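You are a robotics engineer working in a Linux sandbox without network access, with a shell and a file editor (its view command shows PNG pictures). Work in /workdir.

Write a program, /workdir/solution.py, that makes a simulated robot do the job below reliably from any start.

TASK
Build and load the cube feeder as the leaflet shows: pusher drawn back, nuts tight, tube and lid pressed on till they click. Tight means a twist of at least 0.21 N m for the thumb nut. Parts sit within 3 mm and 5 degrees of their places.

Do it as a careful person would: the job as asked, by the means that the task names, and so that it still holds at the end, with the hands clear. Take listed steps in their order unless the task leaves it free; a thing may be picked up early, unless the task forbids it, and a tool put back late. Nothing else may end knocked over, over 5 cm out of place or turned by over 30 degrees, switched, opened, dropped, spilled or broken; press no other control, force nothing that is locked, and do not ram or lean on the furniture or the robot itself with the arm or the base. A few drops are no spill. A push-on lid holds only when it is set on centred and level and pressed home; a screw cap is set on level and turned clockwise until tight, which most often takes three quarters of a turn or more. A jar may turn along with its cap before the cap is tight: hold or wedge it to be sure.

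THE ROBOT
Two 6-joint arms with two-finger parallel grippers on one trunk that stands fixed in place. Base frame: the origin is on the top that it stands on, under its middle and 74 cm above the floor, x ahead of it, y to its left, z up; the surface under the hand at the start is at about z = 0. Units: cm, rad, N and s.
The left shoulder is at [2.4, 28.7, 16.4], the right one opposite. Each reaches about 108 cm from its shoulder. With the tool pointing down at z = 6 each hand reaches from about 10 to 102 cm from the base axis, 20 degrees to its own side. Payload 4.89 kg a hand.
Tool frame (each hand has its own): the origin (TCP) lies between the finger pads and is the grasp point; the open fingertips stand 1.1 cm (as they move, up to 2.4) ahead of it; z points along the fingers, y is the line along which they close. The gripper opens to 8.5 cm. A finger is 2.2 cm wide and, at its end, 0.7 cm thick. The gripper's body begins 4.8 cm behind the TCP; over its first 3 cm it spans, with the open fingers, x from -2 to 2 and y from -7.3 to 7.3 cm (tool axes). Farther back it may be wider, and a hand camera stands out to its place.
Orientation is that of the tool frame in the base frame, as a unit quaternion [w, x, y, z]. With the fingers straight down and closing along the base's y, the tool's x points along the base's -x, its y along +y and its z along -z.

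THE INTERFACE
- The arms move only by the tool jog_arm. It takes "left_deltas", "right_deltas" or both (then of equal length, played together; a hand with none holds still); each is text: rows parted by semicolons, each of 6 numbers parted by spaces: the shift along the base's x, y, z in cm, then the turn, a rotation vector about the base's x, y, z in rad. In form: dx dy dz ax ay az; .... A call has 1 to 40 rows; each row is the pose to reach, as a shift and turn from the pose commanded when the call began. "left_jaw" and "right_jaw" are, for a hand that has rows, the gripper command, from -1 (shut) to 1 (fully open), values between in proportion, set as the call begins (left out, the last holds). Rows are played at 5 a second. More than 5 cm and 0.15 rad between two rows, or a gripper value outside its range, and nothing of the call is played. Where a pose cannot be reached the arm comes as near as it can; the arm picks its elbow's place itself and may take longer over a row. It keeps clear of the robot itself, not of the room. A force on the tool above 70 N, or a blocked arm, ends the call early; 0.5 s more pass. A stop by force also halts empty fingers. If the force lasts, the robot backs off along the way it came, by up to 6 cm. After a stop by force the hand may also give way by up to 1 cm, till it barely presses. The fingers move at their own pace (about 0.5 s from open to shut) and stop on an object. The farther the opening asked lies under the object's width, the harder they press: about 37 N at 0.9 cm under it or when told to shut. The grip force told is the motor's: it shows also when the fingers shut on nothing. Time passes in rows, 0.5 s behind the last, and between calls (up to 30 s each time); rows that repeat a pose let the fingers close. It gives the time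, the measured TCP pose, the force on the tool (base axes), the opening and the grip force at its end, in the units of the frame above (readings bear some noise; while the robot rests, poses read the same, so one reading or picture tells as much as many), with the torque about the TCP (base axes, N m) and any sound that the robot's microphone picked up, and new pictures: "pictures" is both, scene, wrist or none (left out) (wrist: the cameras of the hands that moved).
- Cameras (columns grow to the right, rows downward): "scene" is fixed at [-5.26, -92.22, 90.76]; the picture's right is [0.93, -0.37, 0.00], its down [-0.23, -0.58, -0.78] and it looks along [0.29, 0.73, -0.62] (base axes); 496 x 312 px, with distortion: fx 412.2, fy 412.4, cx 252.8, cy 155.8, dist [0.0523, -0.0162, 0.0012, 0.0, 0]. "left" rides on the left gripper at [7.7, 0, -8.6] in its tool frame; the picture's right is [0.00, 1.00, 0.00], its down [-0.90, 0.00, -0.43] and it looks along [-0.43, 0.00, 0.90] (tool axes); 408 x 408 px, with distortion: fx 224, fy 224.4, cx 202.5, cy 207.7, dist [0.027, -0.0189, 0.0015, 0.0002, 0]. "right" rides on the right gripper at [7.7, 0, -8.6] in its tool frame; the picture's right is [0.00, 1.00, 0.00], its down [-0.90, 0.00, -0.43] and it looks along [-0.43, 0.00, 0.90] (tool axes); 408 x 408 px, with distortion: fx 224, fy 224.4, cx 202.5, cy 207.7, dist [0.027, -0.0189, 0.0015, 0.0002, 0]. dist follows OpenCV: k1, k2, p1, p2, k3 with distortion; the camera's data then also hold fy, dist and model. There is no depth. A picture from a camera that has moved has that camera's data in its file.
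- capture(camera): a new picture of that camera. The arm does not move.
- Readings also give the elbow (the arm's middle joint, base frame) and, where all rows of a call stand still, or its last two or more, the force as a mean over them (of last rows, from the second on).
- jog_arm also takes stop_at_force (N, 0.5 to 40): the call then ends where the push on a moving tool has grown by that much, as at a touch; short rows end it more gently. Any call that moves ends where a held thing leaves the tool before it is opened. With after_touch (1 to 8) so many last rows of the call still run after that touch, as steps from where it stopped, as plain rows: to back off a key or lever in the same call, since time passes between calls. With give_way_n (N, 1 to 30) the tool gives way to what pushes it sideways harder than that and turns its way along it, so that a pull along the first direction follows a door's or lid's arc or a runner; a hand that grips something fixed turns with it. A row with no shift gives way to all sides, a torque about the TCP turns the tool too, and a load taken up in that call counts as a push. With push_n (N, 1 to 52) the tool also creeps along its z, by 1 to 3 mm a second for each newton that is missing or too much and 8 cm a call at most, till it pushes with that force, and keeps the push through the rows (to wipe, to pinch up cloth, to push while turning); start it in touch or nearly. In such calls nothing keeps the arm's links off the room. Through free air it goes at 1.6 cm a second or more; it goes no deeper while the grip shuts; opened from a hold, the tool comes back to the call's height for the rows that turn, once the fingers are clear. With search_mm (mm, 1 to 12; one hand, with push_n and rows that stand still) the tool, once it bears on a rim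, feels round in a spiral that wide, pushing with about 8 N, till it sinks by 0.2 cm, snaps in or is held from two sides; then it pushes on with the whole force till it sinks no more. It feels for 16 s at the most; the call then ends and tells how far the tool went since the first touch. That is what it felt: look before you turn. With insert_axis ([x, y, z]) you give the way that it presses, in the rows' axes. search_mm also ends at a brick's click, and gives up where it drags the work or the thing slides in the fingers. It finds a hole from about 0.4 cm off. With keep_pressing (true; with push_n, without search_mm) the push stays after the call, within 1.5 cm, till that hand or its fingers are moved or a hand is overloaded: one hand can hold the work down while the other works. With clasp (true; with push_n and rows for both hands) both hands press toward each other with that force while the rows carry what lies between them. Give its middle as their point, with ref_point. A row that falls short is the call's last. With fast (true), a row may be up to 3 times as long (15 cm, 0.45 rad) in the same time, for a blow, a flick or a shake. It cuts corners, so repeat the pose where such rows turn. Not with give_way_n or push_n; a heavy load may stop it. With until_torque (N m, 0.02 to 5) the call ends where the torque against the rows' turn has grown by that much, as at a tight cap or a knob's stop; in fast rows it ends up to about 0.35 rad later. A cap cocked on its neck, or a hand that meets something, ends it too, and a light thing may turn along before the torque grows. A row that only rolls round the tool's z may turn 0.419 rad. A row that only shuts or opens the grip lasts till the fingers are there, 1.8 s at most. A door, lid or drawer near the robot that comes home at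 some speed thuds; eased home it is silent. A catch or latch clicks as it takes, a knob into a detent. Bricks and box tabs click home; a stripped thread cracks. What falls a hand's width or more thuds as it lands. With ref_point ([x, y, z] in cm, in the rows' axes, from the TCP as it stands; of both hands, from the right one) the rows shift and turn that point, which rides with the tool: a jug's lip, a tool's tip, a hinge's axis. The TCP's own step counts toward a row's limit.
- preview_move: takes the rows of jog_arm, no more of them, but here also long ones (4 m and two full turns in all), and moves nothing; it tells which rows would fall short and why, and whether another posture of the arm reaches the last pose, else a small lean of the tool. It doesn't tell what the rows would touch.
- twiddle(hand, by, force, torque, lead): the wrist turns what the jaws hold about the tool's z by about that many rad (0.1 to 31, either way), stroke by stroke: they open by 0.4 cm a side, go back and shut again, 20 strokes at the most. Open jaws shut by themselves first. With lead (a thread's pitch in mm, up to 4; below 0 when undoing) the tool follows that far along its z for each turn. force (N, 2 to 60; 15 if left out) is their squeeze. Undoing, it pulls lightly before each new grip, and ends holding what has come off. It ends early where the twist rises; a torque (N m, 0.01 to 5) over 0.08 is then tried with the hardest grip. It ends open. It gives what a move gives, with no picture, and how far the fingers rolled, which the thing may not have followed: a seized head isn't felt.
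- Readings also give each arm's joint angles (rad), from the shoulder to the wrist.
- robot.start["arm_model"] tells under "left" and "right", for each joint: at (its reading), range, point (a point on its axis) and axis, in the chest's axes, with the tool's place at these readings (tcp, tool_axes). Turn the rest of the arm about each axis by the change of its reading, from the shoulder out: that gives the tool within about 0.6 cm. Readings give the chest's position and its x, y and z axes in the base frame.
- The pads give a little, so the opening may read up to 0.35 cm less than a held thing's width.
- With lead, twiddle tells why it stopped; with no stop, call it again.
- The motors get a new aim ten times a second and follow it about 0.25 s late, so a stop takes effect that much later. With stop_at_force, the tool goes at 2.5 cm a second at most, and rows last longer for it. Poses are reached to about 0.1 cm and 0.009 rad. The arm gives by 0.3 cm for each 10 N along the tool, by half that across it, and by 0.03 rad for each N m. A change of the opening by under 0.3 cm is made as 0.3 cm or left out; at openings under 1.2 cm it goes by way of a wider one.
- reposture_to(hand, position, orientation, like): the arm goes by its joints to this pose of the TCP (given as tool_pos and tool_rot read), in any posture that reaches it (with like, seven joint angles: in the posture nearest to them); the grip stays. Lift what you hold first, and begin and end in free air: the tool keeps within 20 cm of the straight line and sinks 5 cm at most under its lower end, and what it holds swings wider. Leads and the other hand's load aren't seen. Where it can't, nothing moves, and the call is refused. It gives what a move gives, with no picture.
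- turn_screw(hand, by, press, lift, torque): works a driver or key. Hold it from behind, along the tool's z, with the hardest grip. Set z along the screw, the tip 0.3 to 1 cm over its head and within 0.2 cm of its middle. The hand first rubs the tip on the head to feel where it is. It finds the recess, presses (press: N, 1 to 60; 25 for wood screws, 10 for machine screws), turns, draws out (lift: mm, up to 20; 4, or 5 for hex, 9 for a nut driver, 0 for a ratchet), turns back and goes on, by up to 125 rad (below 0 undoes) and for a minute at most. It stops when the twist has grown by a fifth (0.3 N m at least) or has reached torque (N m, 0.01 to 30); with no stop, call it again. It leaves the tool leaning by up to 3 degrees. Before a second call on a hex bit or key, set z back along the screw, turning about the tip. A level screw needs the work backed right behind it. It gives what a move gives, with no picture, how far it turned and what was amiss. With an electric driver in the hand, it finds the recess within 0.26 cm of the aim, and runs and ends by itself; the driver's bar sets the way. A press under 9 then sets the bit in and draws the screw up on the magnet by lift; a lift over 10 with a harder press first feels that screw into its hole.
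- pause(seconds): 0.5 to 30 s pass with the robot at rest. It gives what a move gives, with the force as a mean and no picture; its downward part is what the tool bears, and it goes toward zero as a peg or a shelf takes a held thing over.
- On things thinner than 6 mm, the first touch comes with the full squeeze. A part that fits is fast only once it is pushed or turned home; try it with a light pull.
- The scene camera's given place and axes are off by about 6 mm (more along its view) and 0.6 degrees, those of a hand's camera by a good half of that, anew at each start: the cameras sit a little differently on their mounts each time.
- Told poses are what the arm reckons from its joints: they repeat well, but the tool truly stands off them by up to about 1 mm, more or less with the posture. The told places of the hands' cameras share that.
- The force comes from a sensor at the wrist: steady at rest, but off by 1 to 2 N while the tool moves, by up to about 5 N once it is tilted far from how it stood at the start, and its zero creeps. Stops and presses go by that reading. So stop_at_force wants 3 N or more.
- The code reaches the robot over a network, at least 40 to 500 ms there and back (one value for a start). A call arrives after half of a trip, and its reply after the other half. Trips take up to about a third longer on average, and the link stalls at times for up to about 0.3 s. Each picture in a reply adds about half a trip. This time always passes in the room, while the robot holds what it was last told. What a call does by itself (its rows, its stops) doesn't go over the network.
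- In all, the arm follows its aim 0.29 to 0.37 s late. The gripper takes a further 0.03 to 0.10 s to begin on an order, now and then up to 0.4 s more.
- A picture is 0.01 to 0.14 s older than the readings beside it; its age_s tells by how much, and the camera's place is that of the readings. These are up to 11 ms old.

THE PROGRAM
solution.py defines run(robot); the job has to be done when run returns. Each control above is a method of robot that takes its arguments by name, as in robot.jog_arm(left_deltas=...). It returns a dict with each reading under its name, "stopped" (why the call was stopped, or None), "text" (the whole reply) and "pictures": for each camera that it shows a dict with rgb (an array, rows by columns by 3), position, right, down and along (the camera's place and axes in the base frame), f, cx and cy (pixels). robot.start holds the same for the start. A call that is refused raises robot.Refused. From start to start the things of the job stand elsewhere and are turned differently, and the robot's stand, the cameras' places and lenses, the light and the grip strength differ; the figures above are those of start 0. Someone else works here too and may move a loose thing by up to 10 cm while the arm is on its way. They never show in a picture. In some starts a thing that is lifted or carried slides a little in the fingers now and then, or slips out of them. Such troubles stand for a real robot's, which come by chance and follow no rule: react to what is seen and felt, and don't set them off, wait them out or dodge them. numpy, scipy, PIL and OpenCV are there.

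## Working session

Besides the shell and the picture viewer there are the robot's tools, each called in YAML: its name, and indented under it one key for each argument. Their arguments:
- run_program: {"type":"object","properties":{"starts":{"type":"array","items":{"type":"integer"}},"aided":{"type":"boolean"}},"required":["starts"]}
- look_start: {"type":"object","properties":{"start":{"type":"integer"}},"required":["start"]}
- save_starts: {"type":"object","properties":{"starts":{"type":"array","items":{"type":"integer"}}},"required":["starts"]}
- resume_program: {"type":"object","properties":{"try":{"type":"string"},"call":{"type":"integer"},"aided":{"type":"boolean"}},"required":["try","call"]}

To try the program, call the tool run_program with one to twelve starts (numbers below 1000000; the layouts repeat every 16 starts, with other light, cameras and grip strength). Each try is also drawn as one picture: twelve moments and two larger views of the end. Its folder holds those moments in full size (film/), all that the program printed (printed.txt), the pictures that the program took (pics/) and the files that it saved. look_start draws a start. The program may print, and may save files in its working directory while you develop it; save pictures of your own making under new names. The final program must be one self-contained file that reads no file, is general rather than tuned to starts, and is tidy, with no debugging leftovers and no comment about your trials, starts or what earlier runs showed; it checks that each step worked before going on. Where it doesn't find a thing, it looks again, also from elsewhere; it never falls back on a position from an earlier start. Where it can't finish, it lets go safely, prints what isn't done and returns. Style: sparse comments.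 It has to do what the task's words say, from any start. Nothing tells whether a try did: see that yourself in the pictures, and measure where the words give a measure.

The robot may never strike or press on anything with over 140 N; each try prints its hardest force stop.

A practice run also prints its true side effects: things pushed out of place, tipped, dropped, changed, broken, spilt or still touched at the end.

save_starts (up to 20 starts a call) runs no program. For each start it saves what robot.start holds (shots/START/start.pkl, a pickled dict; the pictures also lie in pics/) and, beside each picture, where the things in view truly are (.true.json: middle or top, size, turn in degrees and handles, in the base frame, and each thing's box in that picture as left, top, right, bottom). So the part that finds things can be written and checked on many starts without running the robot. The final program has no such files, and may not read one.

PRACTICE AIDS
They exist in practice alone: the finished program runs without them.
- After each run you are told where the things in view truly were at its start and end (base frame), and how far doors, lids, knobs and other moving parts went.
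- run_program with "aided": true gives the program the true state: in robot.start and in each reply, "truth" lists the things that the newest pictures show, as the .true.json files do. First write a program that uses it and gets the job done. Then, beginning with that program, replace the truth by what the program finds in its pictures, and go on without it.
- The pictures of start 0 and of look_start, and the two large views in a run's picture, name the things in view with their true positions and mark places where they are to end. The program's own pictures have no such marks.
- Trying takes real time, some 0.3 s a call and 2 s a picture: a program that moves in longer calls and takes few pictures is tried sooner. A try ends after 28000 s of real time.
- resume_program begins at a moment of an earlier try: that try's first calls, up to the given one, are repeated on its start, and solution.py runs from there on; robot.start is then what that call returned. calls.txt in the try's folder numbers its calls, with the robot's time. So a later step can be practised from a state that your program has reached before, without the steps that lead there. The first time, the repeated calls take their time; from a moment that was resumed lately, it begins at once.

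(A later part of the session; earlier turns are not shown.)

run_program:
  starts: [226,227,228,229,230,231,232,233,234,235,236,237]

```text
start 226: the program ran to its end; ended at 713 s after 336 calls; force stops 0; side effects: none; picture: runs/071_start226/film.png
truly, at the start (base frame, cm): feeder base middle [28.7, -5.6, 3.8], turned 26.0 degrees; pusher middle [44.4, 22.1, 3.7], turned -37.0 degrees; bridge plate middle [26.4, 18.2, 2.1], turned 23.0 degrees; test cube middle [47.9, -30.5, 2.5], turned -106.0 degrees; test cube middle [38.4, -20.5, 2.5], turned -61.0 degrees; test cube middle [40.7, -28.7, 2.5], turned 106.0 degrees; thumb nut middle [40.7, 15.1, 2.0], turned -73.0 degrees; thumb nut middle [34.8, 12.5, 2.0], turned -64.0 degrees; cube tube middle [46.8, -8.3, 4.5], turned -3.0 degrees; tube lid middle [23.5, -19.5, 2.2], turned 138.0 degrees; blue plug middle [54.2, 32.7, 0.7], turned -15.0 degrees; blue plug middle [50.8, 32.7, 0.7], turned -176.0 degrees; feeder leaflet middle [63.0, -5.0, 13.3], turned -90.0 degrees; green plug middle [47.2, 32.7, 0.7], turned -5.0 degrees; blue lead middle [52.5, 44.5, 0.2]; green plug middle [43.7, 32.7, 0.7], turned -64.0 degrees
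truly, at the end (base frame, cm): feeder base middle [28.7, -5.5, 3.8], turned 27.0 degrees; pusher middle [25.3, -7.3, 4.7], turned 27.0 degrees; bridge plate middle [29.8, -5.1, 5.8], turned 27.0 degrees; test cube middle [29.8, -5.0, 3.5], turned -63.0 degrees; test cube middle [29.7, -5.0, 5.9], turned -60.0 degrees; test cube middle [29.8, -5.1, 8.4], turned 114.0 degrees; thumb nut middle [31.6, -8.5, 6.4], turned -139.0 degrees; thumb nut middle [28.0, -1.4, 6.4], turned -136.0 degrees; cube tube middle [29.8, -5.1, 9.0], turned 27.0 degrees; tube lid middle [29.8, -5.1, 12.8], turned -153.0 degrees; white lead middle [38.5, 44.5, 0.2]; green lead middle [45.5, 44.5, 0.2]; red lead middle [31.5, 44.5, 0.2]; white plug middle [40.2, 32.7, 0.7], turned -5.0 degrees; white plug middle [36.7, 32.7, 0.7], turned -64.0 degrees; green plug middle [43.7, 32.7, 0.7], turned -64.0 degrees
The feeder is built and loaded.

start 227: the program ran to its end; ended at 925 s after 409 calls; force stops 0; side effects: none; picture: runs/071_start227/film.png
truly, at the start (base frame, cm): feeder base middle [42.0, 2.5, 3.8], turned 178.0 degrees; pusher middle [28.4, 2.4, 3.7], turned 87.0 degrees; bridge plate middle [24.0, 22.7, 1.7], turned -40.0 degrees; test cube middle [40.3, -35.8, 1.3], turned 17.0 degrees; test cube middle [51.9, -22.1, 1.3], turned 83.0 degrees; test cube middle [30.4, -32.9, 2.5], turned -43.0 degrees; thumb nut middle [38.5, 14.7, 2.0], turned -72.0 degrees; thumb nut middle [43.9, 24.2, 1.0], turned -16.0 degrees; cube tube middle [34.4, -23.4, 4.5], turned 126.0 degrees; tube lid middle [23.1, -29.1, 2.3], turned -110.0 degrees; feeder leaflet middle [63.0, -5.0, 13.3], turned -90.0 degrees; blue plug middle [50.8, 32.7, 0.7], turned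 -176.0 degrees; green plug middle [47.2, 32.7, 0.7], turned -5.0 degrees; blue plug middle [54.2, 32.7, 0.7], turned -15.0 degrees; green plug middle [43.8, 32.7, 0.7], turned -64.0 degrees; white plug middle [40.2, 32.7, 0.7], turned -5.0 degrees
truly, at the end (base frame, cm): feeder base middle [42.0, 2.5, 3.8], turned 178.0 degrees; pusher middle [45.9, 2.4, 4.7], turned 178.0 degrees; bridge plate middle [40.8, 2.6, 5.8], turned -2.0 degrees; test cube middle [40.8, 2.8, 3.5], turned 88.0 degrees; test cube middle [40.8, 2.6, 6.0], turned 86.0 degrees; thumb nut middle [40.6, -1.4, 6.4], turned -47.0 degrees; thumb nut middle [41.0, 6.6, 6.4], turned -53.0 degrees; cube tube middle [40.8, 2.6, 9.0], turned 88.0 degrees; green t-shirt middle [34.0, -59.3, 2.5], its own corners (two of the hem, then the upper outer ends) [[37.8, -60.8, 0.2], [33.7, -55.9, 3.9], [31.8, -48.6, 1.8], [39.2, -69.8, 0.1]], the middle of its top edge [22.1, -54.0, 0.5], 23% lying open
Setback: the red cube had shifted toward the outlet.
The feeder is built and loaded.

start 228: the program ran to its end; ended at 770 s after 394 calls; force stops 0; side effects: none; picture: runs/071_start228/film.png
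truly, at the start (base frame, cm): feeder base middle [37.0, -5.0, 3.8], turned -90.0 degrees; pusher middle [45.5, 13.5, 3.7], turned -26.0 degrees; bridge plate middle [23.6, 18.6, 2.0], turned -80.0 degrees; test cube middle [21.3, -30.6, 1.3], turned 90.0 degrees; test cube middle [45.4, -24.8, 2.5], turned -40.0 degrees; test cube middle [26.3, -9.1, 2.5], turned 137.0 degrees; thumb nut middle [24.7, 5.9, 2.0], turned 166.0 degrees; thumb nut middle [33.7, 23.8, 1.3], turned 4.0 degrees; cube tube middle [49.1, -6.9, 4.5], turned -69.0 degrees; tube lid middle [50.8, -32.6, 2.1], turned -151.0 degrees; feeder leaflet middle [63.3, -6.4, 13.3], turned -91.0 degrees; blue plug middle [54.2, 32.7, 0.7], turned -15.0 degrees; blue plug middle [50.8, 32.7, 0.7], turned -176.0 degrees; green plug middle [47.2, 32.7, 0.7], turned -5.0 degrees; green plug middle [43.8, 32.7, 0.7], turned -64.0 degrees; white plug middle [40.2, 32.7, 0.7], turned -5.0 degrees
truly, at the end (base frame, cm): feeder base middle [37.0, -4.8, 3.8], turned -90.0 degrees; pusher middle [37.0, -1.0, 4.7], turned -90.0 degrees; bridge plate middle [36.9, -6.0, 5.8], turned -91.0 degrees; test cube middle [37.0, -6.1, 3.5], turned 90.0 degrees; test cube middle [37.0, -6.0, 6.0], turned 0.0 degrees; test cube middle [37.0, -6.1, 8.4], turned 90.0 degrees; thumb nut middle [41.0, -6.0, 6.4], turned 102.0 degrees; thumb nut middle [33.0, -6.0, 6.4], turned -47.0 degrees; cube tube middle [36.9, -6.0, 9.0], turned -90.0 degrees; tube lid middle [36.9, -6.0, 12.8], turned 180.0 degrees; white lead middle [38.5, 44.4, 0.2]; green lead middle [45.5, 44.4, 0.2]; red lead middle [31.5, 44.5, 0.2]; white plug middle [40.2, 32.7, 0.7], turned -5.0 degrees; white plug middle [36.8, 32.7, 0.7], turned -64.0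 degrees; green plug middle [43.8, 32.7, 0.7], turned -64.0 degrees
Setback: the pusher is not where it was.
The feeder is built and loaded.

start 229: the program ran to its end; ended at 729 s after 366 calls; force stops 0; side effects: none; picture: runs/071_start229/film.png
truly, at the start (base frame, cm): feeder base middle [37.0, -15.0, 3.8], turned -90.0 degrees; pusher middle [39.6, 7.2, 3.7], turned -127.0 degrees; bridge plate middle [30.2, 16.1, 0.9], turned 96.0 degrees; test cube middle [31.9, -42.8, 2.5], turned -92.0 degrees; test cube middle [48.2, -11.5, 2.5], turned -63.0 degrees; test cube middle [44.0, -42.1, 2.5], turned 25.0 degrees; thumb nut middle [25.9, -4.8, 2.0], turned 16.0 degrees; thumb nut middle [22.2, 7.2, 1.5], turned 94.0 degrees; cube tube middle [46.8, -2.8, 4.5], turned -85.0 degrees; tube lid middle [50.1, -42.0, 2.2], turned 100.0 degrees; blue plug middle [54.2, 22.7, 0.7], turned -15.0 degrees; blue plug middle [50.8, 22.7, 0.7], turned -176.0 degrees; green plug middle [47.2, 22.7, 0.7], turned -5.0 degrees; green plug middle [43.7, 22.7, 0.7], turned -64.0 degrees; white plug middle [40.2, 22.7, 0.7], turned -5.0 degrees; white plug middle [36.7, 22.7, 0.7], turned -64.0 degrees
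truly, at the end (base frame, cm): feeder base middle [37.0, -14.8, 3.8], turned -90.0 degrees; pusher middle [37.0, -10.9, 4.7], turned -90.0 degrees; bridge plate middle [36.9, -16.0, 5.8], turned 90.0 degrees; test cube middle [37.0, -15.9, 3.5], turned -88.0 degrees; test cube middle [36.9, -15.9, 6.0], turned -90.0 degrees; test cube middle [36.8, -16.0, 8.4], turned 0.0 degrees; thumb nut middle [41.0, -16.0, 6.4], turned -45.0 degrees; thumb nut middle [33.0, -16.0, 6.4], turned 72.0 degrees; cube tube middle [36.9, -16.0, 9.0], turned -90.0 degrees; tube lid middle [36.9, -16.0, 12.8], turned 90.0 degrees; white lead middle [38.5, 34.5, 0.2]; green lead middle [45.5, 34.5, 0.2]; red lead middle [31.5, 34.5, 0.2]; blue lead middle [52.5, 34.5, 0.2]; yellow lead middle [24.5, 34.4, 0.2]; white plug middle [40.2, 22.7, 0.7], turned -5.0 degrees
The feeder is built and loaded.

start 230: the program ran to its end; ended at 778 s after 350 calls; force stops 0; side effects: none; picture: runs/071_start230/film.png
truly, at the start (base frame, cm): feeder base middle [32.9, 1.0, 3.8], turned 5.0 degrees; pusher middle [33.7, 28.5, 3.3], turned 94.0 degrees; bridge plate middle [23.9, 23.3, 2.1], turned 99.0 degrees; test cube middle [28.9, -28.3, 2.5], turned -95.0 degrees; test cube middle [44.7, -20.8, 2.5], turned -63.0 degrees; test cube middle [27.8, -22.2, 2.5], turned -162.0 degrees; thumb nut middle [34.6, 11.1, 2.0], turned -107.0 degrees; thumb nut middle [18.3, 4.0, 1.4], turned -103.0 degrees; cube tube middle [29.5, -10.4, 4.5], turned -91.0 degrees; tube lid middle [21.2, -12.2, 2.5], turned -19.0 degrees; feeder leaflet middle [58.0, 0.0, 13.3], turned -90.0 degrees; blue plug middle [49.2, 37.7, 0.7], turned -15.0 degrees; blue plug middle [45.8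, 37.7, 0.7], turned -176.0 degrees; green plug middle [42.2, 37.7, 0.7], turned -5.0 degrees; green plug middle [38.8, 37.7, 0.7], turned -64.0 degrees; blue lead middle [47.5, 49.5, 0.2]
truly, at the end (base frame, cm): feeder base middle [33.0, 1.1, 3.8], turned 5.0 degrees; pusher middle [29.1, 0.7, 4.7], turned 6.0 degrees; bridge plate middle [34.1, 1.2, 5.8], turned 5.0 degrees; test cube middle [34.1, 1.3, 6.0], turned -83.0 degrees; test cube middle [34.2, 1.1, 8.4], turned -176.0 degrees; thumb nut middle [33.8, 5.2, 6.4], turned 114.0 degrees; thumb nut middle [34.5, -2.8, 6.4], turned -105.0 degrees; cube tube middle [34.1, 1.2, 9.0], turned -85.0 degrees; tube lid middle [34.1, 1.2, 12.8], turned 4.0 degrees; green plug middle [38.8, 37.7, 0.7], turned -64.0 degrees; green plug middle [42.2, 37.7, 0.7], turned -5.0 degrees; green lead middle [40.5, 49.4, 0.2]; white plug middle [35.2, 37.7, 0.7], turned -5.0 degrees; blue plug middle [45.8, 37.7, 0.7], turned -176.0 degrees; white lead middle [33.5, 49.4, 0.2]; white plug middle [31.8, 37.7, 0.7], turned -64.0 degrees
The feeder is built and loaded.

start 231: the program ran to its end; ended at 885 s after 426 calls; force stops 0; side effects: none; picture: runs/071_start231/film.png
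truly, at the start (base frame, cm): feeder base middle [42.4, -5.4, 3.8], turned -5.0 degrees; pusher middle [42.4, 21.8, 3.7], turned 83.0 degrees; bridge plate middle [23.5, 1.5, 2.0], turned 175.0 degrees; test cube middle [22.1, -30.2, 1.3], turned -3.0 degrees; test cube middle [34.8, -22.6, 2.5], turned 73.0 degrees; test cube middle [28.3, -11.6, 2.5], turned -170.0 degrees; thumb nut middle [27.7, 25.5, 0.8], turned 50.0 degrees; thumb nut middle [36.2, 26.4, 0.8], turned -37.0 degrees; cube tube middle [47.2, -17.4, 4.5], turned -42.0 degrees; tube lid middle [43.7, -31.8, 2.5], turned -146.0 degrees; feeder leaflet middle [62.7, -5.4, 13.3], turned -90.0 degrees; blue plug middle [54.2, 32.7, 0.7], turned -15.0 degrees; blue plug middle [50.8, 32.7, 0.7], turned -176.0 degrees; green plug middle [47.2, 32.7, 0.7], turned -5.0 degrees; green plug middle [43.8, 32.7, 0.7], turned -64.0 degrees; green t-shirt middle [34.0, -59.3, 2.5], its own corners (two of the hem, then the upper outer ends) [[37.8, -60.8, 0.2], [33.7, -55.9, 3.9], [31.8, -48.6, 1.8], [39.2, -69.8, 0.1]], the middle of its top edge [22.1, -54.0, 0.5], 23% lying open
truly, at the end (base frame, cm): feeder base middle [42.3, -5.3, 3.8], turned -5.0 degrees; pusher middle [38.5, -5.0, 4.7], turned -5.0 degrees; bridge plate middle [43.6, -5.4, 5.8], turned 175.0 degrees; test cube middle [43.6, -5.3, 3.5], turned -4.0 degrees; test cube middle [43.6, -5.4, 6.0], turned 88.0 degrees; test cube middle [43.5, -5.3, 8.4], turned 85.0 degrees; thumb nut middle [43.9, -1.4, 6.4], turned 101.0 degrees; thumb nut middle [43.2, -9.4, 6.4], turned -24.0 degrees; cube tube middle [43.6, -5.4, 9.0], turned -5.0 degrees; tube lid middle [43.6, -5.4, 12.8], turned 175.0 degrees; white lead middle [38.5, 44.4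, 0.2]; green lead middle [45.5, 44.4, 0.2]; red lead middle [31.5, 44.5, 0.2]; white plug middle [40.2, 32.7, 0.7], turned -5.0 degrees; white plug middle [36.8, 32.7, 0.7], turned -64.0 degrees; green plug middle [43.8, 32.7, 0.7], turned -64.0 degrees
Setback: the red cube had shifted toward the outlet.
The feeder is built and loaded.

start 232: the program ran to its end; ended at 821 s after 407 calls; force stops 0; side effects: none; picture: runs/071_start232/film.png
truly, at the start (base frame, cm): feeder base middle [33.5, 0.4, 3.8], turned -19.0 degrees; pusher middle [32.9, 32.8, 1.4], turned 161.0 degrees; bridge plate middle [45.8, 26.3, 2.1], turned 68.0 degrees; test cube middle [36.5, -26.7, 2.5], turned -135.0 degrees; test cube middle [34.0, -14.5, 2.5], turned -98.0 degrees; test cube middle [49.6, -26.7, 2.5], turned 72.0 degrees; thumb nut middle [23.1, 21.7, 1.3], turned -74.0 degrees; thumb nut middle [45.2, 16.5, 2.0], turned 75.0 degrees; cube tube middle [49.2, -8.2, 4.5], turned -175.0 degrees; tube lid middle [23.2, -21.8, 2.3], turned -59.0 degrees; feeder leaflet middle [63.3, 1.2, 13.3], turned -91.0 degrees; blue plug middle [54.2, 37.7, 0.7], turned -15.0 degrees; blue plug middle [50.8, 37.7, 0.7], turned -176.0 degrees; green plug middle [47.2, 37.7, 0.7], turned -5.0 degrees; green plug middle [43.8, 37.7, 0.7], turned -64.0 degrees; blue lead middle [52.5, 49.5, 0.2]
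truly, at the end (base frame, cm): feeder base middle [33.5, 0.4, 3.8], turned -19.0 degrees; pusher middle [29.8, 1.6, 4.7], turned -18.0 degrees; bridge plate middle [34.6, 0.0, 5.8], turned 161.0 degrees; test cube middle [34.8, 0.1, 3.5], turned 163.0 degrees; test cube middle [34.6, 0.0, 5.9], turned -113.0 degrees; test cube middle [34.5, -0.1, 8.4], turned 71.0 degrees; thumb nut middle [33.4, -3.8, 6.4], turned -128.0 degrees; thumb nut middle [35.9, 3.8, 6.4], turned 28.0 degrees; cube tube middle [34.6, 0.0, 9.0], turned 161.0 degrees; tube lid middle [34.6, 0.0, 12.8], turned -109.0 degrees; green t-shirt middle [34.0, -54.3, 2.5], its own corners (two of the hem, then the upper outer ends) [[37.8, -55.8, 0.2], [33.7, -50.9, 3.9], [31.8, -43.6, 1.8], [39.2, -64.8, 0.1]], the middle of its top edge [22.1, -49.0, 0.5], 23% lying open; white plug middle [40.2, 37.7, 0.7], turned -4.0 degrees; white plug middle [36.8, 37.7, 0.7], turned -167.0 degrees; green plug middle [43.8, 37.7, 0.7], turned -64.0 degrees; white lead middle [38.5, 49.5, 0.2]; red plug middle [33.2, 37.7, 0.7], turned -4.0 degrees
The feeder is built and loaded.

start 233: the program ran to its end; ended at 719 s after 353 calls; force stops 0; side effects: none; picture: runs/071_start233/film.png
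truly, at the start (base frame, cm): feeder base middle [37.0, -5.0, 3.8], turned -90.0 degrees; pusher middle [37.7, 25.8, 3.2], turned 83.0 degrees; bridge plate middle [35.5, 11.0, 2.1], turned 148.0 degrees; test cube middle [48.4, -27.2, 2.5], turned 175.0 degrees; test cube middle [36.4, -22.4, 2.5], turned 88.0 degrees; test cube middle [28.8, -27.8, 2.5], turned -169.0 degrees; thumb nut middle [27.8, -4.1, 2.0], turned -48.0 degrees; thumb nut middle [45.1, 14.4, 2.0], turned -131.0 degrees; cube tube middle [47.9, -18.7, 4.5], turned -8.0 degrees; tube lid middle [22.6, -12.5, 2.1], turned -180.0 degrees; feeder leaflet middle [62.5, -5.6, 13.3], turned -92.0 degrees; blue plug middle [54.2, 32.7, 0.7], turned -15.0 degrees; blue plug middle [50.8, 32.7, 0.7], turned -176.0 degrees; green plug middle [47.2, 32.7, 0.7], turned -5.0 degrees; green plug middle [43.8, 32.7, 0.7], turned -64.0 degrees; white plug middle [40.2, 32.7, 0.7], turned -5.0 degrees
truly, at the end (base frame, cm): feeder base middle [37.0, -5.0, 3.8], turned -90.0 degrees; pusher middle [37.0, -1.2, 4.7], turned -90.0 degrees; bridge plate middle [37.0, -6.2, 5.8], turned 90.0 degrees; test cube middle [37.1, -6.2, 6.0], turned 91.0 degrees; test cube middle [37.0, -6.2, 8.4], turned 179.0 degrees; thumb nut middle [41.0, -6.2, 6.4], turned -104.0 degrees; thumb nut middle [33.0, -6.2, 6.4], turned 166.0 degrees; cube tube middle [37.0, -6.2, 9.0], turned 0.0 degrees; tube lid middle [37.0, -6.2, 12.8], turned -180.0 degrees; white lead middle [38.5, 44.4, 0.2]; green lead middle [45.5, 44.4, 0.2]; red lead middle [31.5, 44.5, 0.2]; white plug middle [40.2, 32.7, 0.7], turned -5.0 degrees; white plug middle [36.8, 32.7, 0.7], turned -64.0 degrees; green plug middle [43.8, 32.7, 0.7], turned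 -64.0 degrees; green t-shirt middle [34.0, -59.3, 2.5], its own corners (two of the hem, then the upper outer ends) [[37.8, -60.8, 0.2], [33.7, -55.9, 3.9], [31.8, -48.6, 1.8], [39.2, -69.8, 0.1]], the middle of its top edge [22.1, -54.0, 0.5], 23% lying open
Setback: a cube lay turned in the tube.
Setback: the lid is not where it was.
The feeder is built and loaded.

start 234: the program ran to its end; ended at 775 s after 374 calls; force stops 0; side effects: none; picture: runs/071_start234/film.png
truly, at the start (base frame, cm): feeder base middle [37.0, -5.0, 3.8], turned -90.0 degrees; pusher middle [41.1, 8.3, 3.7], turned -8.0 degrees; bridge plate middle [27.9, 17.1, 2.1], turned -109.0 degrees; test cube middle [23.6, -35.1, 1.3], turned -125.0 degrees; test cube middle [38.0, -22.4, 2.5], turned -81.0 degrees; test cube middle [27.3, -17.9, 2.5], turned -5.0 degrees; thumb nut middle [26.0, 7.9, 2.0], turned -17.0 degrees; thumb nut middle [41.6, 24.0, 1.2], turned 27.0 degrees; cube tube middle [49.6, -10.1, 4.5], turned 173.0 degrees; tube lid middle [28.8, -28.4, 2.5], turned -93.0 degrees; blue plug middle [54.2, 32.7, 0.7], turned -15.0 degrees; blue plug middle [50.8, 32.7, 0.7], turned -176.0 degrees; green plug middle [47.2, 32.7, 0.7], turned -5.0 degrees; feeder leaflet middle [63.0, -5.0, 13.3], turned -90.0 degrees; green plug middle [43.8, 32.7, 0.7], turned -64.0 degrees; blue lead middle [52.5, 44.5, 0.2]
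truly, at the end (base frame, cm): feeder base middle [37.0, -5.0, 3.8], turned -90.0 degrees; pusher middle [37.0, -1.1, 4.7], turned -90.0 degrees; bridge plate middle [36.9, -6.1, 5.8], turned -90.0 degrees; test cube middle [37.0, -6.2, 3.5], turned 108.0 degrees; test cube middle [37.0, -6.0, 6.0], turned -90.0 degrees; test cube middle [37.0, -6.2, 8.4], turned 0.0 degrees; thumb nut middle [41.0, -6.2, 6.4], turned -79.0 degrees; thumb nut middle [33.0, -6.1, 6.4], turned -18.0 degrees; cube tube middle [36.9, -6.1, 9.0], turned 180.0 degrees; tube lid middle [36.9, -6.1, 12.8], turned -90.0 degrees; red lead middle [31.5, 44.5, 0.2]; white plug middle [40.2, 32.7, 0.7], turned -5.0 degrees; white plug middle [36.8, 32.7, 0.7], turned -64.0 degrees; green plug middle [43.8, 32.7, 0.7], turned -64.0 degrees; green t-shirt middle [34.0, -59.3, 2.5], its own corners (two of the hem, then the upper outer ends) [[37.8, -60.8, 0.2], [33.7, -55.9, 3.9], [31.8, -48.6, 1.8], [39.2, -69.8, 0.1]], the middle of its top edge [22.1, -54.0, 0.5], 23% lying open; red plug middle [33.2, 32.7, 0.7], turned -4.0 degrees
Setback: the left arm was stopped: stopped in row 8 (left hand): the held thing left the tool; the commanded pose is now the measured one.
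The feeder is built and loaded.

start 235: the program ran to its end; ended at 778 s after 374 calls; force stops 0; side effects: none; picture: runs/071_start235/film.png
truly, at the start (base frame, cm): feeder base middle [24.2, -2.1, 3.7], turned -170.0 degrees; pusher middle [35.0, 10.0, 3.7], turned 139.0 degrees; bridge plate middle [33.3, 22.9, 2.1], turned 159.0 degrees; test cube middle [40.4, -36.2, 1.3], turned -26.0 degrees; test cube middle [37.7, -16.5, 2.5], turned -175.0 degrees; test cube middle [24.1, -29.8, 2.5], turned 170.0 degrees; thumb nut middle [41.6, 24.0, 1.0], turned 71.0 degrees; thumb nut middle [39.1, 1.8, 2.0], turned -179.0 degrees; cube tube middle [44.7, -4.9, 4.5], turned 82.0 degrees; tube lid middle [38.2, -27.8, 2.5], turned -95.0 degrees; feeder leaflet middle [58.2, -5.1, 13.3], turned -90.0 degrees; blue plug middle [49.2, 32.7, 0.7], turned -15.0 degrees; blue lead middle [47.5, 44.5, 0.2]; blue plug middle [45.8, 32.7, 0.7], turned -176.0 degrees; green plug middle [42.2, 32.7, 0.7], turned -5.0 degrees; green lead middle [40.5, 44.4, 0.2]
truly, at the end (base frame, cm): feeder base middle [24.2, -2.0, 3.7], turned -171.0 degrees; pusher middle [27.9, -1.3, 4.7], turned -170.0 degrees; bridge plate middle [23.0, -2.1, 5.7], turned -171.0 degrees; thumb nut middle [22.3, 1.8, 6.3], turned 26.0 degrees; thumb nut middle [23.6, -6.1, 6.3], turned 143.0 degrees; cube tube middle [22.9, -2.1, 8.9], turned 99.0 degrees; tube lid middle [22.9, -2.1, 12.7], turned -81.0 degrees; green lead middle [40.5, 44.4, 0.2]; white lead middle [33.5, 44.4, 0.2]; blue lead middle [47.5, 44.5, 0.2]; green plug middle [38.8, 32.7, 0.7], turned -64.0 degrees; green plug middle [42.2, 32.7, 0.7], turned -5.0 degrees; white plug middle [35.2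, 32.7, 0.7], turned -5.0 degrees; blue plug middle [45.8, 32.7, 0.7], turned -176.0 degrees; white plug middle [31.8, 32.7, 0.7], turned -64.0 degrees; red lead middle [26.5, 44.5, 0.2]
Setback: the red cube had shifted toward the outlet.
The feeder is built and loaded.

start 236: the program ran to its end; ended at 744 s after 378 calls; force stops 0; side effects: none; picture: runs/071_start236/film.png
truly, at the start (base frame, cm): feeder base middle [40.2, -2.0, 3.8], turned 146.0 degrees; pusher middle [45.3, 22.2, 3.7], turned 123.0 degrees; bridge plate middle [27.1, 27.7, 2.1], turned -118.0 degrees; test cube middle [20.1, -12.8, 1.3], turned -139.0 degrees; test cube middle [41.7, -20.0, 2.5], turned 111.0 degrees; test cube middle [24.7, -3.9, 2.5], turned -77.0 degrees; thumb nut middle [26.9, 7.8, 2.0], turned 13.0 degrees; thumb nut middle [44.9, 13.7, 2.0], turned -167.0 degrees; cube tube middle [47.3, -15.5, 4.5], turned 160.0 degrees; tube lid middle [35.6, -26.0, 2.5], turned 18.0 degrees; feeder leaflet middle [62.4, 0.7, 13.3], turned -89.0 degrees; blue plug middle [50.7, 37.7, 0.7], turned -176.0 degrees; blue plug middle [54.2, 37.7, 0.7], turned -15.0 degrees; green plug middle [47.2, 37.7, 0.7], turned -5.0 degrees; green plug middle [43.7, 37.7, 0.7], turned -64.0 degrees; white plug middle [40.2, 37.7, 0.7], turned -5.0 degrees
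truly, at the end (base frame, cm): feeder base middle [40.3, -2.1, 3.8], turned 146.0 degrees; pusher middle [43.5, -4.2, 4.7], turned 145.0 degrees; bridge plate middle [39.3, -1.5, 5.8], turned -34.0 degrees; test cube middle [39.2, -1.5, 5.9], turned 54.0 degrees; thumb nut middle [41.5, 1.9, 6.4], turned -21.0 degrees; thumb nut middle [37.0, -4.7, 6.4], turned 162.0 degrees; cube tube middle [39.3, -1.5, 9.0], turned 145.0 degrees; tube lid middle [39.3, -1.5, 12.8], turned -36.0 degrees; green t-shirt middle [34.0, -54.3, 2.5], its own corners (two of the hem, then the upper outer ends) [[37.8, -55.8, 0.2], [33.8, -50.9, 3.9], [31.8, -43.6, 1.8], [39.2, -64.8, 0.1]], the middle of its top edge [22.1, -49.0, 0.5], 23% lying open; white plug middle [40.2, 37.7, 0.7], turned -5.0 degrees; white plug middle [36.7, 37.7, 0.7], turned -64.0 degrees; green plug middle [43.7, 37.7, 0.7], turned -64.0 degrees; white lead middle [38.5, 49.5, 0.2]; green lead middle [45.5, 49.5, 0.2]; red plug middle [33.2, 37.7, 0.7], turned -4.0 degrees; green plug middle [47.2, 37.7, 0.7], turned -5.0 degrees
Setback: a cube lay turned in the tube.
The feeder is built and loaded.

start 237: the program ran to its end; ended at 786 s after 350 calls; force stops 0; side effects: none; picture: runs/071_start237/film.png
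truly, at the start (base frame, cm): feeder base middle [36.0, -15.8, 3.8], turned -90.0 degrees; pusher middle [43.3, -1.6, 3.7], turned 68.0 degrees; bridge plate middle [27.2, 14.4, 1.7], turned 113.0 degrees; test cube middle [36.7, -43.3, 2.5], turned 38.0 degrees; test cube middle [35.6, -31.0, 2.5], turned -122.0 degrees; test cube middle [27.5, -42.0, 2.5], turned 7.0 degrees; thumb nut middle [45.1, -14.8, 2.0], turned 137.0 degrees; thumb nut middle [36.6, 2.8, 2.0], turned 157.0 degrees; cube tube middle [48.4, -25.7, 4.5], turned -151.0 degrees; tube lid middle [46.3, -38.5, 2.5], turned 34.0 degrees; green t-shirt middle [34.0, -69.3, 2.5], its own corners (two of the hem, then the upper outer ends) [[37.8, -70.8, 0.2], [33.8, -65.9, 3.9], [31.8, -58.6, 1.8], [39.2, -79.8, 0.1]], the middle of its top edge [22.1, -64.0, 0.5], 23% lying open; feeder leaflet middle [62.5, -13.4, 13.3], turned -90.0 degrees; feeder kit board middle [36.0, -15.8, 0.6], turned -90.0 degrees; white plug middle [40.2, 22.7, 0.7], turned -5.0 degrees; white plug middle [36.7, 22.7, 0.7], turned -64.0 degrees; green plug middle [43.7, 22.7, 0.7], turned -64.0 degrees
truly, at the end (base frame, cm): feeder base middle [36.0, -15.8, 3.8], turned -90.0 degrees; pusher middle [36.0, -11.9, 4.7], turned -90.0 degrees; bridge plate middle [36.0, -17.0, 5.8], turned 90.0 degrees; test cube middle [36.0, -17.0, 3.5], turned 1.0 degrees; test cube middle [36.0, -16.9, 6.0], turned -88.0 degrees; test cube middle [36.1, -16.9, 8.4], turned 1.0 degrees; thumb nut middle [32.0, -17.0, 6.4], turned 166.0 degrees; thumb nut middle [40.0, -16.9, 6.4], turned 105.0 degrees; cube tube middle [36.0, -17.0, 9.0], turned -179.0 degrees; tube lid middle [36.0, -17.0, 12.8], turned 1.0 degrees; white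 lead middle [38.5, 34.5, 0.2]; green lead middle [45.5, 34.5, 0.2]; red lead middle [31.5, 34.5, 0.2]; blue lead middle [52.5, 34.5, 0.2]; yellow lead middle [24.5, 34.4, 0.2]; white plug middle [40.2, 22.7, 0.7], turned -5.0 degrees
The feeder is built and loaded.
```

```bash
cd /workdir; cmp solution.py dev/final_g.py && echo same; cd dev; OMP_NUM_THREADS=1 timeout 400 python3 t29.py tubes2.pkl 071 | grep -v '^cal\|^foot'
```

```text
same
071_start226 [(0, np.float64(0.98)), (1, np.float64(0.99)), (2, np.float64(0.99))] [[-0.06, 0.43]]
071_start227 [(0, np.float64(0.98)), (0, np.float64(0.96)), (1, np.float64(0.99)), (2, np.float64(0.99))] [[0.02, 1.77]]
071_start228 [(0, np.float64(0.98)), (1, np.float64(0.99)), (2, np.float64(0.99))] [[0.02, 0.34]]
071_start229 [(0, np.float64(0.98)), (1, np.float64(0.99)), (2, np.float64(0.98))] [[-0.14, 2.4]]
071_start230 [(0, np.float64(0.99)), (1, np.float64(0.99)), (2, np.float64(0.99))] [[0.08, -0.41]]
071_start231 [(0, np.float64(0.96)), (0, np.float64(0.94)), (1, np.float64(0.98)), (2, np.float64(0.98))] [[0.11, 0.3]]
071_start232 [(0, np.float64(0.98)), (1, np.float64(0.99)), (2, np.float64(0.96))] [[0.14, 0.67]]
071_start233 [(0, np.float64(0.98)), (1, np.float64(0.99)), (2, np.float64(0.99)), (2, np.float64(0.99))] [[0.0, 2.01]]
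071_start234 [(0, np.float64(0.98)), (1, np.float64(0.99)), (2, np.float64(0.99))] [[0.05, 2.1]]
071_start235 [(0, np.float64(0.81)), (0, np.float64(0.96)), (1, np.float64(0.98)), (2, np.float64(0.99))] [[-0.13, 0.23]]
071_start236 [(0, np.float64(0.98)), (1, np.float64(0.99)), (2, np.float64(0.98)), (2, np.float64(0.99))] [[0.0, 1.3]]
071_start237 [(0, np.float64(0.98)), (1, np.float64(0.99)), (2, np.float64(0.98))] [[0.07, 0.92]]
```

View /workdir/runs/071_start235/film.png

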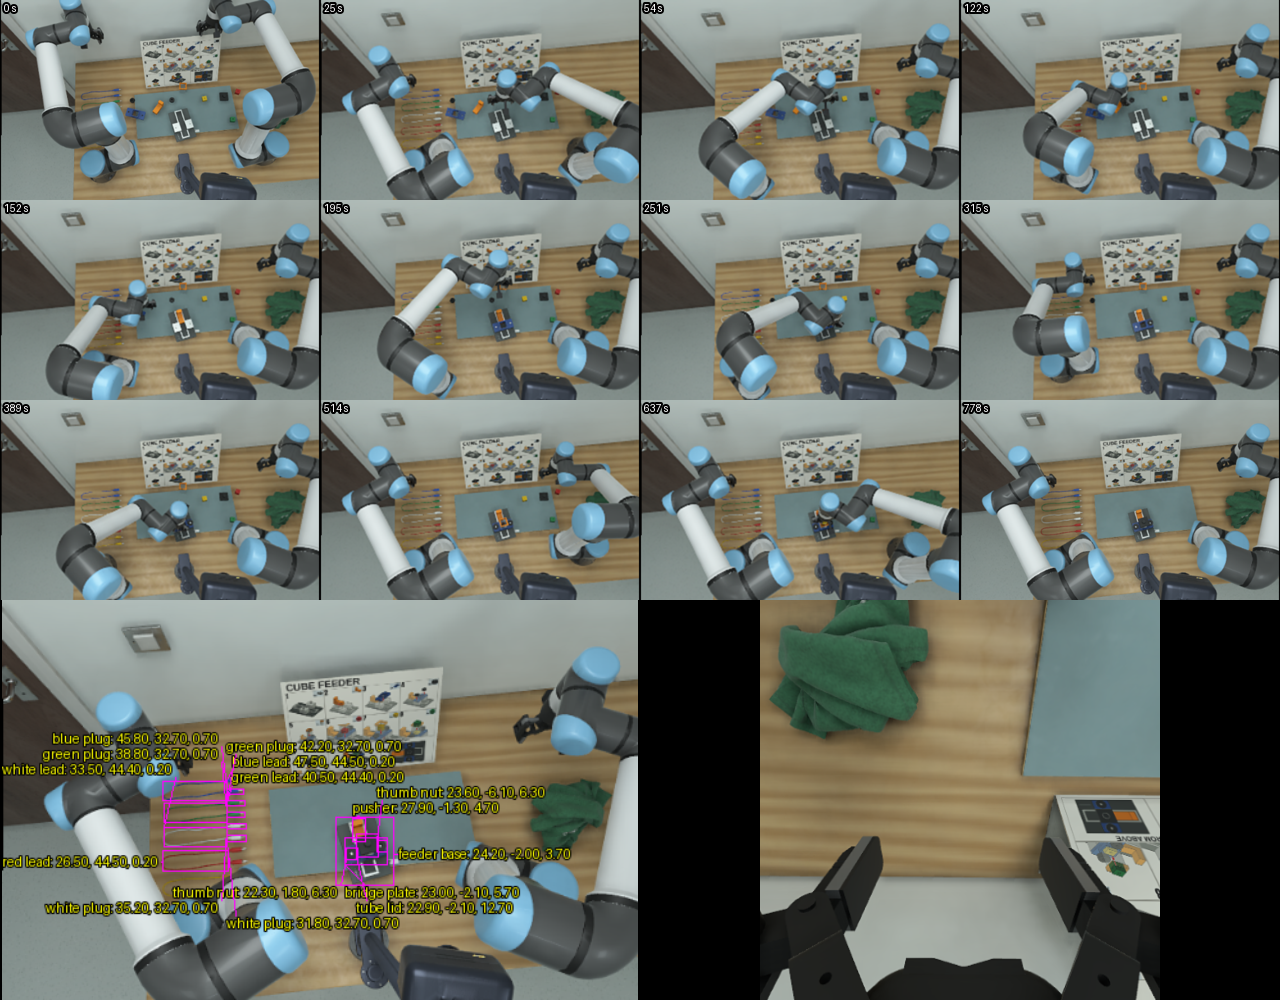

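View /workdir/runs/071_start227/film.png

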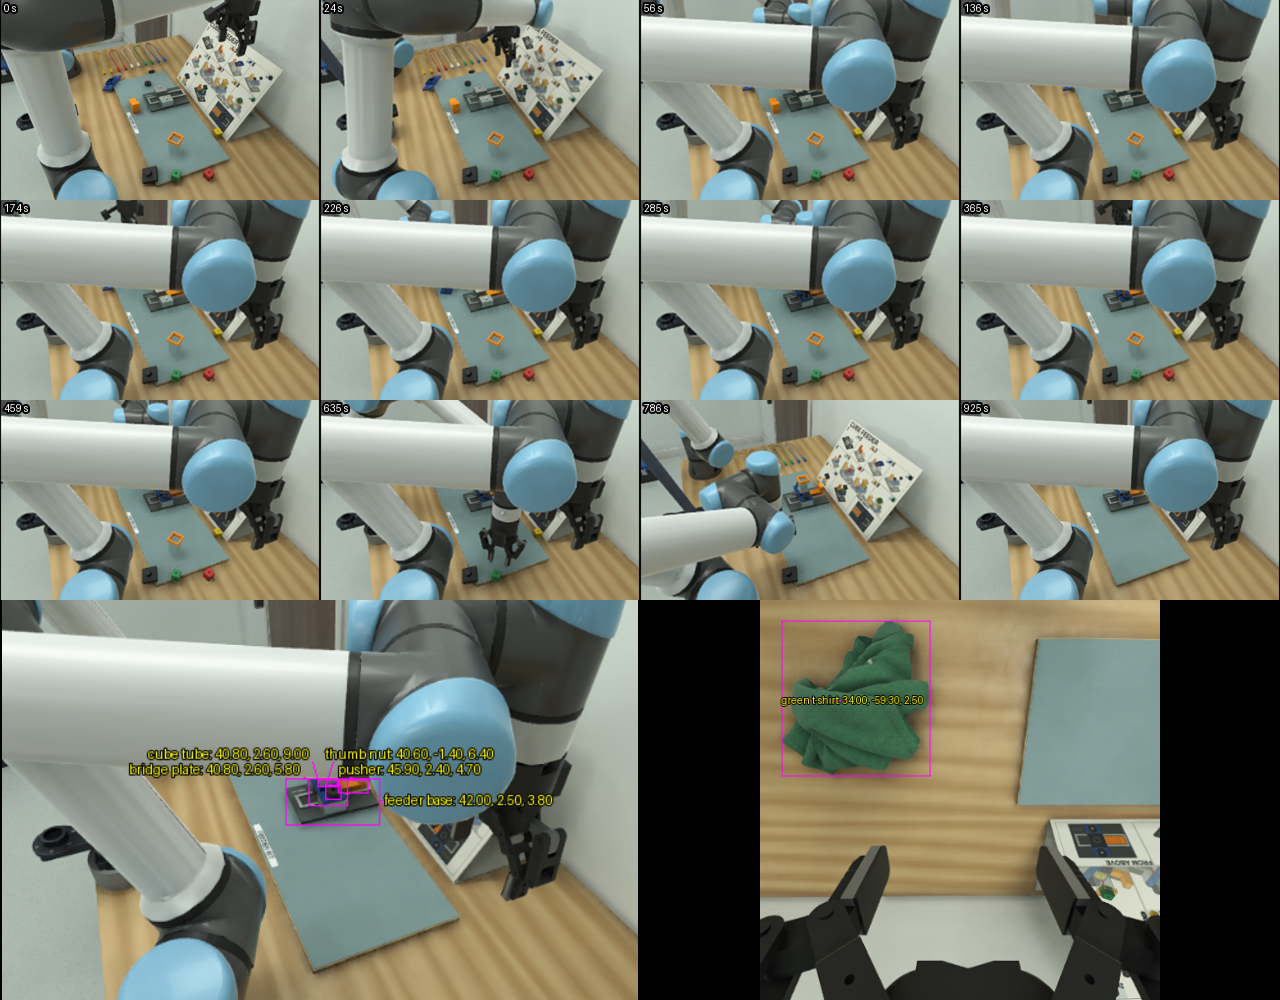

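```bash
cd /workdir/runs; ls 071_start227/pics | tail -12; cat 071_start227/printed.txt | tail -20; echo; ls 071_start235/pics | tail -12; cat 071_start235/printed.txt | tail
```

```text
431_right.json
431_right.png
437_right.json
437_right.png
448_right.json
448_right.png
450_right.json
450_right.png
452_right.json
452_right.png
454_right.json
454_right.png
Setback: the red cube had shifted toward the outlet.
The feeder is built and loaded.

396_right.json
396_right.png
403_right.json
403_right.png
412_right.json
412_right.png
414_right.json
414_right.png
416_right.json
416_right.png
418_right.json
418_right.png
Setback: the red cube had shifted toward the outlet.
The feeder is built and loaded.
```

```bash
cd /workdir/runs; python3 - <<'E'
import glob,cv2,numpy as np
rows=[]
for s in (227,235,236):
    fs=sorted(glob.glob(f'071_start{s}/pics/*.png'))[-10:]
    pick=[fs[0],fs[1],fs[2],fs[-3],fs[-1]]
    ims=[]
    for f in pick:
        im=cv2.imread(f); im=cv2.resize(im,(320,320)); cv2.putText(im,f'{s} '+f.split('/')[-1],(4,14),0,.5,(0,255,255),1); ims.append(im)
    rows.append(np.hstack(ims))
cv2.imwrite('/workdir/dev/chk071.png',np.vstack(rows))
E
```

```text
(no output)
```

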